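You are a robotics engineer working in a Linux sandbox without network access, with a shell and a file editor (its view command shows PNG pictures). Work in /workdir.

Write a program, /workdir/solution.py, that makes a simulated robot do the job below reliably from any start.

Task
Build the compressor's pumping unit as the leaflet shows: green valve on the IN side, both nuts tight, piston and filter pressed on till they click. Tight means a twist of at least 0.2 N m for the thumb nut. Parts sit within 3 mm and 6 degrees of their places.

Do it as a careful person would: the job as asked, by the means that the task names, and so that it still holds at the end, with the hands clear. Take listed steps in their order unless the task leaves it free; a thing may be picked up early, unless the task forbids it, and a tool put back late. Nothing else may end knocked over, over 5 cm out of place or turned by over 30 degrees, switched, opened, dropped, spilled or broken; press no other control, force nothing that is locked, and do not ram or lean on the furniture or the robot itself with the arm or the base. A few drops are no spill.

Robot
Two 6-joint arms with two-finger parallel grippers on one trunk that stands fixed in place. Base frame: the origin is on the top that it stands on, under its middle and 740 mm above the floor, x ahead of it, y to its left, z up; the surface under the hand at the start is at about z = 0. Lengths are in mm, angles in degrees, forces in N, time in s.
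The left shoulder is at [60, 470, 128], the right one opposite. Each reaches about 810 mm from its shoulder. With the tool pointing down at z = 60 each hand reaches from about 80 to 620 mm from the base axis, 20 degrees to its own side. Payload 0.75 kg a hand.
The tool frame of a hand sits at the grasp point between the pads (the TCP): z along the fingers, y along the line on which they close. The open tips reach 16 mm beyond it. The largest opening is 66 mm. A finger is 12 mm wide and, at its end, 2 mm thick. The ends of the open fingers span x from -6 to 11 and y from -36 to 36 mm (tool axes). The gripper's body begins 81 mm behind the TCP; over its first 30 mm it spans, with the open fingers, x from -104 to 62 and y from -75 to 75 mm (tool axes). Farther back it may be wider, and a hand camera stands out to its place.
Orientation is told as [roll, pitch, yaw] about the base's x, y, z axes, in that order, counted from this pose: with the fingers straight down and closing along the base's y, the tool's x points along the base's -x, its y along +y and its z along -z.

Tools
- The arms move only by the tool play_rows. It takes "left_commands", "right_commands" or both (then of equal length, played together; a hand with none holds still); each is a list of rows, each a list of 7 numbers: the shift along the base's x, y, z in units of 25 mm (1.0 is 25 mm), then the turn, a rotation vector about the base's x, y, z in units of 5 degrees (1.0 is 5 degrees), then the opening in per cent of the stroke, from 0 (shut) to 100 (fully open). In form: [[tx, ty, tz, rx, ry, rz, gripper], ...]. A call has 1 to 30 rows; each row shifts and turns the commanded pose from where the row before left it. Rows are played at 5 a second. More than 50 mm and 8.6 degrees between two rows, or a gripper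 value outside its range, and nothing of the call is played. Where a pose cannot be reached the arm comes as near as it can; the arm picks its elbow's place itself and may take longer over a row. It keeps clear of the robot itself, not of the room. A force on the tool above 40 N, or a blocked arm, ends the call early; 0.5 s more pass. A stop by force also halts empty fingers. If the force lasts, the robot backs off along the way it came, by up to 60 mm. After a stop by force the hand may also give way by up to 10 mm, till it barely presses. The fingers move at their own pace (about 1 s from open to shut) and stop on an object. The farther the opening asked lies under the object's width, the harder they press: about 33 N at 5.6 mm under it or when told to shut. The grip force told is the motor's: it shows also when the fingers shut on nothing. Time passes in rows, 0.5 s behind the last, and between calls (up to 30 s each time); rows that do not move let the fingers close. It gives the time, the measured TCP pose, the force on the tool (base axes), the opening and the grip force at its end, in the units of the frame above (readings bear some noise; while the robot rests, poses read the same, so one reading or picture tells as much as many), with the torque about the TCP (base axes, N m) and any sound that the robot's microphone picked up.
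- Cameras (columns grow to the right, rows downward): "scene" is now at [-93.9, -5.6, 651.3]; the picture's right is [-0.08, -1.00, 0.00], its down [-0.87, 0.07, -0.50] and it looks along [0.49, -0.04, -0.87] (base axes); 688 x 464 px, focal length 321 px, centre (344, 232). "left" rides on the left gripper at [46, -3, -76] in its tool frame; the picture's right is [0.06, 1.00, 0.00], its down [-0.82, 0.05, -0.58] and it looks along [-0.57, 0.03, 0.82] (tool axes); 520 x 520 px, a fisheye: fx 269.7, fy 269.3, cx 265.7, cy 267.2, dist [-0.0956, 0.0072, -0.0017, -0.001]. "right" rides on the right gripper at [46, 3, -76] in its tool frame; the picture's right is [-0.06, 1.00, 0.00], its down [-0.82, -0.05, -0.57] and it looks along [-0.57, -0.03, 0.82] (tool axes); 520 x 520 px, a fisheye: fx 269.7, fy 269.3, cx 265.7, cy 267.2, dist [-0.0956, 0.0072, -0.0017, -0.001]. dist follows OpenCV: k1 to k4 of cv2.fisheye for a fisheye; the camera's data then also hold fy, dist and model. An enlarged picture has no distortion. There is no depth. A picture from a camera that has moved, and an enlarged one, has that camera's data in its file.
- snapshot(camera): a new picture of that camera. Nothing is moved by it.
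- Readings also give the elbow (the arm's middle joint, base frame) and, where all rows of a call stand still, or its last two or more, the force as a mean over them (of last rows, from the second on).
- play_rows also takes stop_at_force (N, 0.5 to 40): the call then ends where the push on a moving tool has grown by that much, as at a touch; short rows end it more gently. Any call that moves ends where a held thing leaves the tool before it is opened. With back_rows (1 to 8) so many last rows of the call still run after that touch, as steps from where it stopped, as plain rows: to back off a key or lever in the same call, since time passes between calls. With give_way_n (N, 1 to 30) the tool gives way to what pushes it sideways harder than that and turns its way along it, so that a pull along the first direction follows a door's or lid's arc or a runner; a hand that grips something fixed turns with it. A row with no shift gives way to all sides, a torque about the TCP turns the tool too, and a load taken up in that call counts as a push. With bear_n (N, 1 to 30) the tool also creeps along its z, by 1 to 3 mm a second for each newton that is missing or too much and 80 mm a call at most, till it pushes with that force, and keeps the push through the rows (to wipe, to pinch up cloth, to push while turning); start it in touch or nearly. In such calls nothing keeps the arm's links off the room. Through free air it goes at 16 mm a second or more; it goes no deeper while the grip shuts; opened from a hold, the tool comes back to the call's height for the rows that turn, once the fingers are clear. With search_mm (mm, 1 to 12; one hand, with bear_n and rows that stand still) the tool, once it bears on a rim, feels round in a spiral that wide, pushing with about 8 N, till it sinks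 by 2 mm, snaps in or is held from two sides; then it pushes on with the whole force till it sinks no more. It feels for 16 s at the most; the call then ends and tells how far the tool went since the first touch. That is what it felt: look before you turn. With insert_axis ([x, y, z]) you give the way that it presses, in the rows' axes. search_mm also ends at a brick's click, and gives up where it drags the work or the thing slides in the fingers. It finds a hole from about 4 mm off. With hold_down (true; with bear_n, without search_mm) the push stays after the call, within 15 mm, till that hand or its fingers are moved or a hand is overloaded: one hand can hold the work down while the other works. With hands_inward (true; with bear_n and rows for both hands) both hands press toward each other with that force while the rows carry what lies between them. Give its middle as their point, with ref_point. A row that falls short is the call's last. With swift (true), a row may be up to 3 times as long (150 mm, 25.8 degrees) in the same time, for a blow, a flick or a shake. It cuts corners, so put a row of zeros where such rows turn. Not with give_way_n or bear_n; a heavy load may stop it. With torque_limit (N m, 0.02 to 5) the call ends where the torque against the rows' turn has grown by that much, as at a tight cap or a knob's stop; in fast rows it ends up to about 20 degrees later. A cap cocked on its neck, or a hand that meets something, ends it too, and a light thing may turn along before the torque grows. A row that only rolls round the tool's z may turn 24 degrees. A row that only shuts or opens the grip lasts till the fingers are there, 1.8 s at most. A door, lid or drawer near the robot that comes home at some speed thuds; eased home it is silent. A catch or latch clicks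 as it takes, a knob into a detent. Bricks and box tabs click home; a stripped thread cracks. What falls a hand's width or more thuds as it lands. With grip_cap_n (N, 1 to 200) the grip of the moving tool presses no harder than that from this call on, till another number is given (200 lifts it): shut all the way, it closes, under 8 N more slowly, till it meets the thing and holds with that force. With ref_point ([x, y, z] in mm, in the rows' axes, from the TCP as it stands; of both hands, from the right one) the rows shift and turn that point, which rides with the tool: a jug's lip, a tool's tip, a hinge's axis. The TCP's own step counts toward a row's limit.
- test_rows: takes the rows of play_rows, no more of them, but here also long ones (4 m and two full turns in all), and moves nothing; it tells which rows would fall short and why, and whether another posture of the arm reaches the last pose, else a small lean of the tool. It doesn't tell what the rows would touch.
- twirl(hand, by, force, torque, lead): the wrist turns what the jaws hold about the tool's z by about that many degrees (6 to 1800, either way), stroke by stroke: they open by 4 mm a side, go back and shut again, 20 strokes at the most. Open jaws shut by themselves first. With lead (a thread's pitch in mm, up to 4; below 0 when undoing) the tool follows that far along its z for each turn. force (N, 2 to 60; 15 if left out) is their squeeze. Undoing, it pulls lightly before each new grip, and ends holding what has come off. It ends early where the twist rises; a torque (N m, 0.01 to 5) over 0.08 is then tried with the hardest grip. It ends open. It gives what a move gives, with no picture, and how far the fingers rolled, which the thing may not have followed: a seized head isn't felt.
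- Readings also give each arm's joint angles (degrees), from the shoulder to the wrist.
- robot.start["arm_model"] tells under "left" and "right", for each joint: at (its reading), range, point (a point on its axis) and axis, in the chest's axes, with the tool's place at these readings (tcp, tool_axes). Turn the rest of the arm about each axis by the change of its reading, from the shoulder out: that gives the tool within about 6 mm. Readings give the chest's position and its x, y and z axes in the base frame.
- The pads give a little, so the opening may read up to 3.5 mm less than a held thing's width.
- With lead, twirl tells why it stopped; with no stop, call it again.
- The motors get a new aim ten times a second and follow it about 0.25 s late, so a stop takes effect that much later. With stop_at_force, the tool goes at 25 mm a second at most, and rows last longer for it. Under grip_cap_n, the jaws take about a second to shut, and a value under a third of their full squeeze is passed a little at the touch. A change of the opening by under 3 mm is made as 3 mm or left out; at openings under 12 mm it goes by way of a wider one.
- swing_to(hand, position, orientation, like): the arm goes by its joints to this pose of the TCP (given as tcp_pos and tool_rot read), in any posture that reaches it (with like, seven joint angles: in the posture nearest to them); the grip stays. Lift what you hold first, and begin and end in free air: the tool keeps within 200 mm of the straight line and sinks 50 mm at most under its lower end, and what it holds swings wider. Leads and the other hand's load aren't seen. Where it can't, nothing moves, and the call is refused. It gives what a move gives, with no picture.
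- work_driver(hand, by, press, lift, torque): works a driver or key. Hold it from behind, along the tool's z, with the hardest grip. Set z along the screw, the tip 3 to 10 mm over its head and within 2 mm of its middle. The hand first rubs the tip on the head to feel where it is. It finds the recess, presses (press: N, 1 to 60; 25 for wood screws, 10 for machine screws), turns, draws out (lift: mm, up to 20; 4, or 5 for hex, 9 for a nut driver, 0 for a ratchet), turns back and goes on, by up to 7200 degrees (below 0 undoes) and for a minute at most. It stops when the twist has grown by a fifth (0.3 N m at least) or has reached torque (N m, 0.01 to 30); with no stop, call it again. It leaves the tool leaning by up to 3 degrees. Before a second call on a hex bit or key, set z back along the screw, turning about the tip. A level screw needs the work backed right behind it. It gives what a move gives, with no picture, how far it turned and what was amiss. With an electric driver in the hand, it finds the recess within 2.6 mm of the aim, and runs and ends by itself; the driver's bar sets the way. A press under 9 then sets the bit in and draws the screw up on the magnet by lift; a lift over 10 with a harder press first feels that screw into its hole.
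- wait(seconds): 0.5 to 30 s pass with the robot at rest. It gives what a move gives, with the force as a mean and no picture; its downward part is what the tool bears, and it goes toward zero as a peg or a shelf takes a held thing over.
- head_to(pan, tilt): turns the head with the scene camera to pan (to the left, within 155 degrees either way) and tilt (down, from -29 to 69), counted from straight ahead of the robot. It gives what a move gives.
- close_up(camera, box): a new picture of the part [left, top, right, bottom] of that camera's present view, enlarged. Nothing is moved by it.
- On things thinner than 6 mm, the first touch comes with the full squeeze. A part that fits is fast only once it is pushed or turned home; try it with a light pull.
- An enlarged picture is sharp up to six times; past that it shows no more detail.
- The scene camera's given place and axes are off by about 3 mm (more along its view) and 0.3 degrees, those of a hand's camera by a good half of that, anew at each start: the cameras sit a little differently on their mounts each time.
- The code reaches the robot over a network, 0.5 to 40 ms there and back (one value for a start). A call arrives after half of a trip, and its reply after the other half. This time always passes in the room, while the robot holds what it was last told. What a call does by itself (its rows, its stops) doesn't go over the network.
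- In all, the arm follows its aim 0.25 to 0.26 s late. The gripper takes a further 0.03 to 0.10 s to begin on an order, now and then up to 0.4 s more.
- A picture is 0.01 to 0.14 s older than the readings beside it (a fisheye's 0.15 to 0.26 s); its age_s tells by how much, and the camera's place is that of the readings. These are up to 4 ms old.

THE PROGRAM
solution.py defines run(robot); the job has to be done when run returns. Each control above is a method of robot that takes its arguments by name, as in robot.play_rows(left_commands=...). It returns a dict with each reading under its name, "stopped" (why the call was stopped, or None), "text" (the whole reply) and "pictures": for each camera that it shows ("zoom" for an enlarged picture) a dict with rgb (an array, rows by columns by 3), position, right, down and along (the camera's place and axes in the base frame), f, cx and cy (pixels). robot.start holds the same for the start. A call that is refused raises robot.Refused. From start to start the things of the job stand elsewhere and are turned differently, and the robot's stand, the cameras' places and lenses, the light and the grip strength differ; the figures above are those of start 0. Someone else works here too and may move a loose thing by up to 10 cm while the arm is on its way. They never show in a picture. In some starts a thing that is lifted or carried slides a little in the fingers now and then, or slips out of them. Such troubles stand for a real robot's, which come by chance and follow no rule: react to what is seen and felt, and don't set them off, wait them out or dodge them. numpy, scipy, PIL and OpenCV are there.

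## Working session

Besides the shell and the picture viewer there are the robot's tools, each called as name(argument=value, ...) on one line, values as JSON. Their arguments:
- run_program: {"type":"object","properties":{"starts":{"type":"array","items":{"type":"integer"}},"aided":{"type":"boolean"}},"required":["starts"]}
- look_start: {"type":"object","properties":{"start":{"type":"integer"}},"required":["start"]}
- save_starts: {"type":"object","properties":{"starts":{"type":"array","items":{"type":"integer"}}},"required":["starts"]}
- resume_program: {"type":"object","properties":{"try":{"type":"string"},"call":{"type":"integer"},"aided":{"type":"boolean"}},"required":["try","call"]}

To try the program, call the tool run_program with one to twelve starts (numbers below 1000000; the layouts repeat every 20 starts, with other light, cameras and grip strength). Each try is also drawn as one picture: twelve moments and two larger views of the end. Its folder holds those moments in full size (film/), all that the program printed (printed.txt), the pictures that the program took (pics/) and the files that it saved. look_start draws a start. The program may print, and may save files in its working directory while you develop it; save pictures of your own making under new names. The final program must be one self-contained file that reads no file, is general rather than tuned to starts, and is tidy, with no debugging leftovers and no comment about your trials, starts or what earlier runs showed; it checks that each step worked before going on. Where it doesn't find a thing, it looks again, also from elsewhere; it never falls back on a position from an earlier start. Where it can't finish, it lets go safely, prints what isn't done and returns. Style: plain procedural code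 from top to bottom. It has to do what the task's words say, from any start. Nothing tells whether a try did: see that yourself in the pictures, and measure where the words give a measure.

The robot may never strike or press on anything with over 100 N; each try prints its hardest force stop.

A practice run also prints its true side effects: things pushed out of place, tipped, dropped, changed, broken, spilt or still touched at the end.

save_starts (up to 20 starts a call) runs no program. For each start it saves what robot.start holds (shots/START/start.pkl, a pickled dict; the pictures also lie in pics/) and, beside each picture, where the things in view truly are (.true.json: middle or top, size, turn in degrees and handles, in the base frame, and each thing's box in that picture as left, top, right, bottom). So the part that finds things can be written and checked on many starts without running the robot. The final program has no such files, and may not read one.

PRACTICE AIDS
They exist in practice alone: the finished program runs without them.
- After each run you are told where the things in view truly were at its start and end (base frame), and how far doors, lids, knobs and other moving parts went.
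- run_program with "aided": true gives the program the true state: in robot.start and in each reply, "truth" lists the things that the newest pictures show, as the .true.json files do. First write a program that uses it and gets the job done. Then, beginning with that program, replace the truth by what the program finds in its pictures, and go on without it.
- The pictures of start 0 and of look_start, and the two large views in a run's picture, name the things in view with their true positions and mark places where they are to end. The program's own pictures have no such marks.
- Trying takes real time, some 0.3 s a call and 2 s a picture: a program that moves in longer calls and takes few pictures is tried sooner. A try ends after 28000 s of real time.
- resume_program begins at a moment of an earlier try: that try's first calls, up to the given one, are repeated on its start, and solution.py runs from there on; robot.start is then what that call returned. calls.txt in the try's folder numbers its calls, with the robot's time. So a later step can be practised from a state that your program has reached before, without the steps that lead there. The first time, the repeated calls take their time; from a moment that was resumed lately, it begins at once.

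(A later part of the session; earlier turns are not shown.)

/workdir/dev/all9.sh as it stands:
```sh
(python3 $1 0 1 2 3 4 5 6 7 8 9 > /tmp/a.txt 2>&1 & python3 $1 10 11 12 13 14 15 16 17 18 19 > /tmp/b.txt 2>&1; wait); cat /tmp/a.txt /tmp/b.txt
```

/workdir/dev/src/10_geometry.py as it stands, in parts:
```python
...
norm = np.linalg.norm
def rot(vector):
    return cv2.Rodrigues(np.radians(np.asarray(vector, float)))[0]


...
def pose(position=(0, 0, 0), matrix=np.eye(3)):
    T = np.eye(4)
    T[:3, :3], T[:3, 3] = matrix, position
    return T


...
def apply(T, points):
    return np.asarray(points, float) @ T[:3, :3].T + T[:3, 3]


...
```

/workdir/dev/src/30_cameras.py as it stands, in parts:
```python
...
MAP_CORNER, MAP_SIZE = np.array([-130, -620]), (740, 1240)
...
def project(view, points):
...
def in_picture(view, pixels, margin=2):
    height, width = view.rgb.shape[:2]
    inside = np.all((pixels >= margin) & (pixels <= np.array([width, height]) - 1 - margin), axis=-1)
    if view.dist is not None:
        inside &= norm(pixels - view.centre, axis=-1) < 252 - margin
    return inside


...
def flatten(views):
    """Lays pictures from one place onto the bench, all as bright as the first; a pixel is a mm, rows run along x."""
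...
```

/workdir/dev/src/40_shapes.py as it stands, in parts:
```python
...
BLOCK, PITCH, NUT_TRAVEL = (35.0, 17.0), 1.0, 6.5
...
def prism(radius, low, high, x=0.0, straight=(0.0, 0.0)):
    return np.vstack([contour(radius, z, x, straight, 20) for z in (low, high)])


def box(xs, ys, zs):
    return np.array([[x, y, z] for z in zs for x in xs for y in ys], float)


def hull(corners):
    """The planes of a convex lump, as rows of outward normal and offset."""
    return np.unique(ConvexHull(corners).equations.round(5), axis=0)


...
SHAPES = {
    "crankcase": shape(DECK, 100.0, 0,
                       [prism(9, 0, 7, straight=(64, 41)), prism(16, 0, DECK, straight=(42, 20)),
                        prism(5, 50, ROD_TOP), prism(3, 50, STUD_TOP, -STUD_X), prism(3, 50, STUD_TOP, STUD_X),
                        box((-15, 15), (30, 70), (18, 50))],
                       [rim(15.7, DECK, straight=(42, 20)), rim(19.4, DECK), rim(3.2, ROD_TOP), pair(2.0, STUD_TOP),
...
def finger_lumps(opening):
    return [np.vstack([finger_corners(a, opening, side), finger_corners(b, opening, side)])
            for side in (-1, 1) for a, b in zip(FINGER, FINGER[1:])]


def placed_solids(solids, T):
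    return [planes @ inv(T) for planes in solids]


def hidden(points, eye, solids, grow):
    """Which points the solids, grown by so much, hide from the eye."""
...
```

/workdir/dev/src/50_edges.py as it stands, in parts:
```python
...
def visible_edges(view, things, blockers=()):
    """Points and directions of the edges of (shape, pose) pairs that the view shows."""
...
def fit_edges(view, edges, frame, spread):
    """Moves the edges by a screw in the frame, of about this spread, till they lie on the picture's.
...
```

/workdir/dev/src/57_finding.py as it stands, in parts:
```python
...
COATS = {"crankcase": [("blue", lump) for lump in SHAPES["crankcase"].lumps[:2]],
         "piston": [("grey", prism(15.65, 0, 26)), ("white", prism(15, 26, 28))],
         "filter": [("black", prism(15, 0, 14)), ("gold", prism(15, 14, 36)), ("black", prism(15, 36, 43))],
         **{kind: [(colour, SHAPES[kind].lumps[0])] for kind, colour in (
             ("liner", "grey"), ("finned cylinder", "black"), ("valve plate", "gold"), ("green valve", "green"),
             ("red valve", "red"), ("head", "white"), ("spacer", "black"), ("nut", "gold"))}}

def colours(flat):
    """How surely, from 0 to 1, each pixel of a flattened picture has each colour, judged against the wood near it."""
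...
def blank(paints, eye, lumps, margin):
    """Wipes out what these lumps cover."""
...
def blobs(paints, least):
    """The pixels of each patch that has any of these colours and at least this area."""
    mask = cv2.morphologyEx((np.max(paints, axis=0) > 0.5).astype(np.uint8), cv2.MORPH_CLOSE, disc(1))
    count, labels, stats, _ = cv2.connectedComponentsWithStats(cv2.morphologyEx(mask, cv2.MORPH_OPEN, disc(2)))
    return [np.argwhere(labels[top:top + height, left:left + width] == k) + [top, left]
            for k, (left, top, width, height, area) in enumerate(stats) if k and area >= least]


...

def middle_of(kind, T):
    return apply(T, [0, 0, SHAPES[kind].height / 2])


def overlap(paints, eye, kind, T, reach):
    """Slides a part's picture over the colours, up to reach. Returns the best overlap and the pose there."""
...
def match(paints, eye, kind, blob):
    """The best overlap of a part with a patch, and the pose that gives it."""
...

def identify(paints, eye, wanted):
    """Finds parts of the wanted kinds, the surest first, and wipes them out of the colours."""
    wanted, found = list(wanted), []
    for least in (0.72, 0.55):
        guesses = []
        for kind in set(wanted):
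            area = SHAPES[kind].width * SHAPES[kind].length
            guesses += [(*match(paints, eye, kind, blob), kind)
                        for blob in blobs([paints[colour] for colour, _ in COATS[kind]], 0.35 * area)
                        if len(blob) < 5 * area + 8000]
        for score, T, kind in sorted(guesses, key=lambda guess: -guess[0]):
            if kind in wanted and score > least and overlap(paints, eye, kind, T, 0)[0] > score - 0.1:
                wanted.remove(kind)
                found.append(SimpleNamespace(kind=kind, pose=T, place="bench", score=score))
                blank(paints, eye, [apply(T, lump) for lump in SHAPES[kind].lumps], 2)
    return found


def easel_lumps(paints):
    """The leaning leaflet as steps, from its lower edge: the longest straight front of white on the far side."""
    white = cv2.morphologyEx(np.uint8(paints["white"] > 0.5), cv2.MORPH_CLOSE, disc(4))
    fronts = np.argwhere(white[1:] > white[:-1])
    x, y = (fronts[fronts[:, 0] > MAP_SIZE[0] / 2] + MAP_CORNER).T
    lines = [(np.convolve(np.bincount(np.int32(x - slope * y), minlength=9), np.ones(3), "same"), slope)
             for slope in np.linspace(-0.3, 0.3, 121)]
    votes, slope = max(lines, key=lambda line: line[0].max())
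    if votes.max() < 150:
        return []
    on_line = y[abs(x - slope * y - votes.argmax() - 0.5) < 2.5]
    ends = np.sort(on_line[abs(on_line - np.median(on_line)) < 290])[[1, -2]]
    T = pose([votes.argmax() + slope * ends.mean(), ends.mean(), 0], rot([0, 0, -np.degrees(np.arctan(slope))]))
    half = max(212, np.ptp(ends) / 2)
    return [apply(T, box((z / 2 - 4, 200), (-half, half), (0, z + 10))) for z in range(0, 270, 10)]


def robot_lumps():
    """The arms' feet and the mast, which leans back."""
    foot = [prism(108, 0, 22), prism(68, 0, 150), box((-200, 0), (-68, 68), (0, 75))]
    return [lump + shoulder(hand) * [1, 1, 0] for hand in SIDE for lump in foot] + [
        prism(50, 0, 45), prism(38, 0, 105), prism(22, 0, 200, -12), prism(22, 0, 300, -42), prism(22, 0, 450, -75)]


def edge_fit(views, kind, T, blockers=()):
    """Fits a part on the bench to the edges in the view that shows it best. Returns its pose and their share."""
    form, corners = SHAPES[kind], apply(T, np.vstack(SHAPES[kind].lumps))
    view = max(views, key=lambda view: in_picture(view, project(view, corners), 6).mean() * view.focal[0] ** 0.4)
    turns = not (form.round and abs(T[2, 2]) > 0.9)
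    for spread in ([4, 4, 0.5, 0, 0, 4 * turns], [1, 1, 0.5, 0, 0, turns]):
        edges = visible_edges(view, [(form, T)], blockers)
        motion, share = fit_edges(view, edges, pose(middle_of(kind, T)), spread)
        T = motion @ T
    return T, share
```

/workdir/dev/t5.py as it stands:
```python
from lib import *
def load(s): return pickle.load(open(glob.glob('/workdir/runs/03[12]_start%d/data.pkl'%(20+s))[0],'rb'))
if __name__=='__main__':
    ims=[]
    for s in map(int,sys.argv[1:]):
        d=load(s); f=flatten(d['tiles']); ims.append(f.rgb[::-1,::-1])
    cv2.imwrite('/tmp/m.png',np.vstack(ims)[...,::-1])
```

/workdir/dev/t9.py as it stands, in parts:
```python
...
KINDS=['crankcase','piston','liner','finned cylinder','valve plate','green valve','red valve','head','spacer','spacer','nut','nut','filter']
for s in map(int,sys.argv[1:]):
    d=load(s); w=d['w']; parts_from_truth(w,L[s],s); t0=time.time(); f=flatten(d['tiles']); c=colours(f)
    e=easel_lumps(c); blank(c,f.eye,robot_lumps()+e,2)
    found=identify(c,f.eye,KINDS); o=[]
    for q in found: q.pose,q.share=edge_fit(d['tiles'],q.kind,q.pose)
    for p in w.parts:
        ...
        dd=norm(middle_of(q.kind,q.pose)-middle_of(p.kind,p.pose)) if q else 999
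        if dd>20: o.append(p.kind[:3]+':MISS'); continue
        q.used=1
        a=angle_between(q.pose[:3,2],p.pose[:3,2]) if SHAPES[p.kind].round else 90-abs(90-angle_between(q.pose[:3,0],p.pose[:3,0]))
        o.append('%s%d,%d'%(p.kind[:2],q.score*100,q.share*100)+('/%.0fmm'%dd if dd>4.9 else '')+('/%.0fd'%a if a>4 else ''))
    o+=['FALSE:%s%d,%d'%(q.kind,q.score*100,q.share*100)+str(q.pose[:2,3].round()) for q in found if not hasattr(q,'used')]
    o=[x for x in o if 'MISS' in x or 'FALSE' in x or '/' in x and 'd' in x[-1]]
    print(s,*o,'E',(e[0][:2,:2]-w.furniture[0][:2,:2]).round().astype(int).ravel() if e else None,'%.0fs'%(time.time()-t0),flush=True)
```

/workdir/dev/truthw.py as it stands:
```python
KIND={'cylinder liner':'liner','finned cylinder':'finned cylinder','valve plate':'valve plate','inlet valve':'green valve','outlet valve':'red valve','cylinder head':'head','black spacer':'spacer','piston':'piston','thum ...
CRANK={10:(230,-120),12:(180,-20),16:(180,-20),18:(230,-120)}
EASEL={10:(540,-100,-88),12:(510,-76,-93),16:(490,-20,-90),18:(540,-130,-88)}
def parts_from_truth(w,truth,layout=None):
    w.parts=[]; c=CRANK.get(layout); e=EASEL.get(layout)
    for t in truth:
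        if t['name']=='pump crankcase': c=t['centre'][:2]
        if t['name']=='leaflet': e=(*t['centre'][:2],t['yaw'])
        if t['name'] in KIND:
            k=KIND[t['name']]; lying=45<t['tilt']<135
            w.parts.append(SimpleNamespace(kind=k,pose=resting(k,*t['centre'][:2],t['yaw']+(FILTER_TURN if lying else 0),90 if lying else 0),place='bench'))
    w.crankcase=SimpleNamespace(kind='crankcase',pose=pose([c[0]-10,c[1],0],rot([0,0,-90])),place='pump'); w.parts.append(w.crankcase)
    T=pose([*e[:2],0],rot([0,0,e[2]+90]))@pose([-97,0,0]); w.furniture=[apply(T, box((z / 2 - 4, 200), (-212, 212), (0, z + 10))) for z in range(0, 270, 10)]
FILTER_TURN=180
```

View /tmp/m.png

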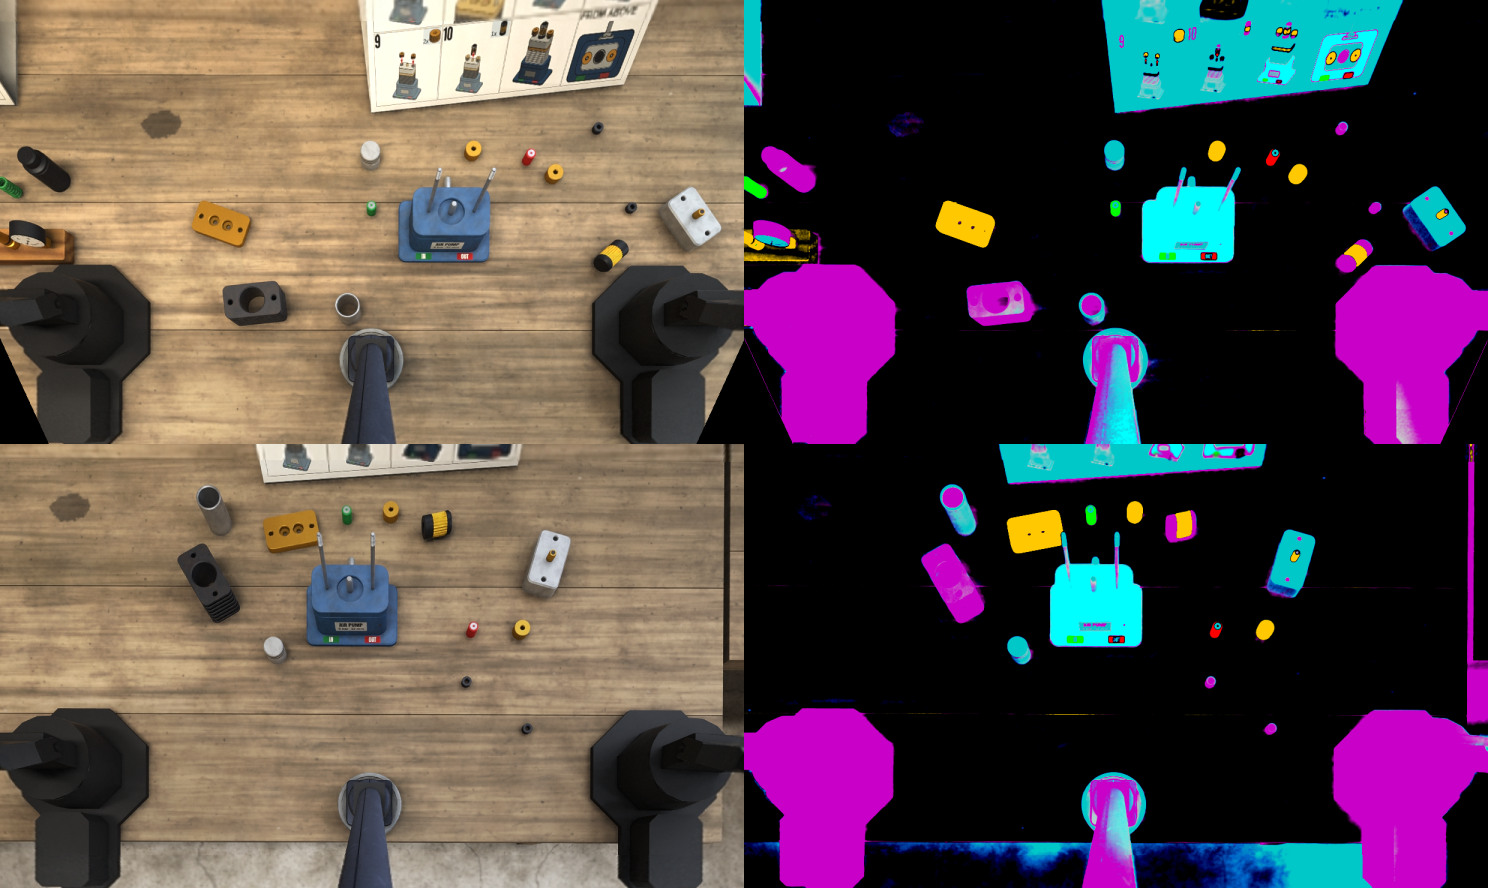

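```bash
cd /workdir/dev; python3 - <<'E'
p='src/57_finding.py'; s=open(p).read()
s=s.replace('''         "filter": [("black"''','''         "head": [("grey", prism(9, 0, 22, straight=BLOCK)), ("white", prism(8, 22, 24, straight=BLOCK))],
         "filter": [("black"''').replace('''("red valve", "red"), ("head", "white"), ''','''("red valve", "red"), ''')
a=s.index("def identify"); b=s.index("def easel_lumps")
s=s[:a]+'''def edge_fit(views, kind, T, blockers=()):
    """Fits a part on the bench to the edges in the view that shows it best. Returns its pose and their share."""
    form, corners = SHAPES[kind], np.vstack(lumps_at(kind, T))
    view = max(views, key=lambda view: in_picture(view, project(view, corners), 6).mean() * view.focal[0] ** 0.4)
    turns = not (form.round and abs(T[2, 2]) > 0.9)
    for spread in ([4, 4, 0.5, 0, 0, 4 * turns], [1, 1, 0.5, 0, 0, turns]):
        edges = visible_edges(view, [(form, T)], blockers)
        motion, share = fit_edges(view, edges, pose(middle_of(kind, T)), spread)
        T = motion @ T
    return T, share


def guesses(views, paints, kind, least):
    """Poses in which a part fits both the colours and the edges, each with how well it does."""
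    eye, area = views[0].pose[:3, 3], SHAPES[kind].width * SHAPES[kind].length
    for blob in blobs([paints[colour] for colour, _ in COATS[kind]], 0.35 * area):
        score, T = match(paints, eye, kind, blob) if len(blob) < 5 * area + 8000 else (0, None)
        if score > least:
            T, share = edge_fit(views, kind, T)
            yield SimpleNamespace(kind=kind, pose=T, place="bench", score=score, share=share)


def identify(views, paints, wanted):
    """Finds parts of the wanted kinds, the surest first, and wipes them out of the colours."""
    eye, wanted, found = views[0].pose[:3, 3], list(wanted), []
    for least in (1.55, 1.4):
        candidates = [guess for kind in set(wanted) for guess in guesses(views, paints, kind, 0.5)]
        for part in sorted(candidates, key=lambda guess: -guess.score - guess.share):
            unclaimed = overlap(paints, eye, part.kind, part.pose, 3)[0] > part.score - 0.12
            if part.kind in wanted and unclaimed and part.share > 0.7 and part.score + part.share > least:
                wanted.remove(part.kind)
                found.append(part)
                blank(paints, eye, lumps_at(part.kind, part.pose), 2)
    return found


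'''+s[b:]
a=s.rindex("def edge_fit"); s=s[:a]
s=s.replace('''    ends = np.sort(on_line[abs(on_line - np.median(on_line)) < 290])[[1, -2]]
    T = pose([votes.argmax() + slope * ends.mean(), ends.mean(), 0], rot([0, 0, -np.degrees(np.arctan(slope))]))
    half = max(212, np.ptp(ends) / 2)
    return [apply(T, box((z / 2 - 4, 200), (-half, half), (0, z + 10))) for z in range(0, 270, 10)]''','''    middle = np.argmax(np.convolve(np.bincount(on_line - MAP_CORNER[1], minlength=MAP_SIZE[1]), np.ones(415), "same"))
    middle += MAP_CORNER[1]
    T = pose([votes.argmax() + slope * middle, middle, 0], rot([0, 0, -np.degrees(np.arctan(slope))]))
    return [apply(T, box((z / 2 - 9, 200), (-218, 218), (0, z + 10))) for z in range(0, 270, 10)]''')
s=s.replace('''def middle_of(kind, T):''','''def lumps_at(kind, T):
    return [apply(T, lump) for lump in SHAPES[kind].lumps]


def middle_of(kind, T):''')
open(p,'w').write(s)
s=open('t9.py').read()
s=s.replace("""found=identify(c,f.eye,KINDS); o=[]
    for q in found: q.pose,q.share=edge_fit(d['tiles'],q.kind,q.pose)""","found=identify(V,c,KINDS); o=[]")
s=s.replace("f=flatten(d['tiles']); c=colours(f)\n    e=easel_lumps(c); blank(c,f.eye,robot_lumps()+e,2)","""V=d['tiles']; f=flatten(V); c=colours(f)
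    e=easel_lumps(c); K=int(os.environ.get('K',-1))
    if K>=0:
        V=[d['views'][K]]; f=flatten(V); c=colours(f); blank(c,f.eye,[apply(V[0].tool,l) for l in finger_lumps(66)]+lumps_at('crankcase',w.crankcase.pose),4)
    blank(c,f.eye,robot_lumps()+e,2)""")
s=s.replace("if dd>20: o.append(p.kind[:3]+':MISS'); continue","if dd>20:\n            if K<0 or norm(p.pose[:2,3]-f.eye[:2])<230 and p.kind!='crankcase' and f.seen[tuple((p.pose[:2,3]-MAP_CORNER).astype(int))] and not hidden(middle_of(p.kind,p.pose)[None],f.eye,[hull(apply(V[0].tool,l)) for l in finger_lumps(66)]+placed_solids(SHAPES['crankcase'].solids,w.crankcase.pose),3)[0]: o.append(p.kind[:3]+':MISS%d'%norm(p.pose[:2,3]-f.eye[:2]))\n            continue")
s=s.replace("o=[x for x in o if","o=[x for x in o if K>=0 or")
open('t9.py','w').write(s)
E
bash all9.sh t9.py | cut -c1-150; K=10 bash all9.sh t9.py | sed 's/ E .*//'
```

```text
0 E [  3 -10   3   2] 5s
1 spa:MISS484 E [  2 -10   0   2] 6s
2 E [ -1 -10   0   2] 4s
3 E [-1 -8 -3  4] 5s
4 E [-4 -7 -5  5] 5s
5 E [  2 -12  -4   0] 5s
6 E [ -1 -13   1  -1] 5s
7 E [  3 -13  -2  -1] 5s
8 E [ 3 -9 -1  3] 7s
9 li69,82/12mm/90d E [ -2 -10   3   2] 5s
10 E [-13  10  37  21] 7s
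11 E [ 2 -9  3  3] 5s
12 E [  0 -10   2   2] 6s
13 E [  1 -11   5   1] 6s
14 E [  2 -11   1   1] 6s
15 E [-1 -7 -1  5] 5s
16 E [38 22  9 33] 5s
17 E [ 0 -8 -5  4] 5s
18 E [ 14 -86 -21 -77] 7s
19 E [-2 -4 -1  8] 3s
0 li92,98 fin:MISS111 va94,99 pi76,89 FALSE:spacer73,75[219. -88.]
1 fi75,97 re60,84/90d he87,90 sp79,95 sp80,88/90d nu91,100
2 fi72,97 va94,99 sp79,93 nu90,99
3 li82,98 sp80,87/7mm/90d pi77,91 nu84,100 nu95,100
4 fin:MISS219 nu86,100
5 fi90,90 va94,100 gr65,94
6 fi64,98 sp66,85/6mm/90d fi73,94 FALSE:nut56,84[124. 241.] FALSE:spacer60,79[266. 108.]
7 fi64,98 va94,99 sp66,90 pis:MISS118 nu87,100
8 li78,97 fi93,93 val:MISS54 pis:MISS148 fi85,89
9 li73,87 fin:MISS135 va91,94
10 li81,98 fi90,92 va75,96 sp72,87/6mm/90d
11 li81,89 fi81,95 val:MISS126 red:MISS28 sp84,98 sp55,95 pis:MISS126
12 li80,97 va94,99 pi71,89
13 li86,97 fin:MISS49 re55,90
14 li87,92 fi62,100 va89,93 gr50,98 pi83,90 nu91,100 fi54,94
15 li76,96 fi59,100 va84,99 he85,83 pi89,86
16 lin:MISS210 fin:MISS127 sp79,87/11mm/90d pis:MISS221
17 li76,100 val:MISS153 gr61,93 red:MISS27 sp79,89/7mm/90d sp80,93 fi72,86
18 fi81,100 val:MISS153 pi89,84
19 li79,87/6mm val:MISS101 sp71,97/5mm
```

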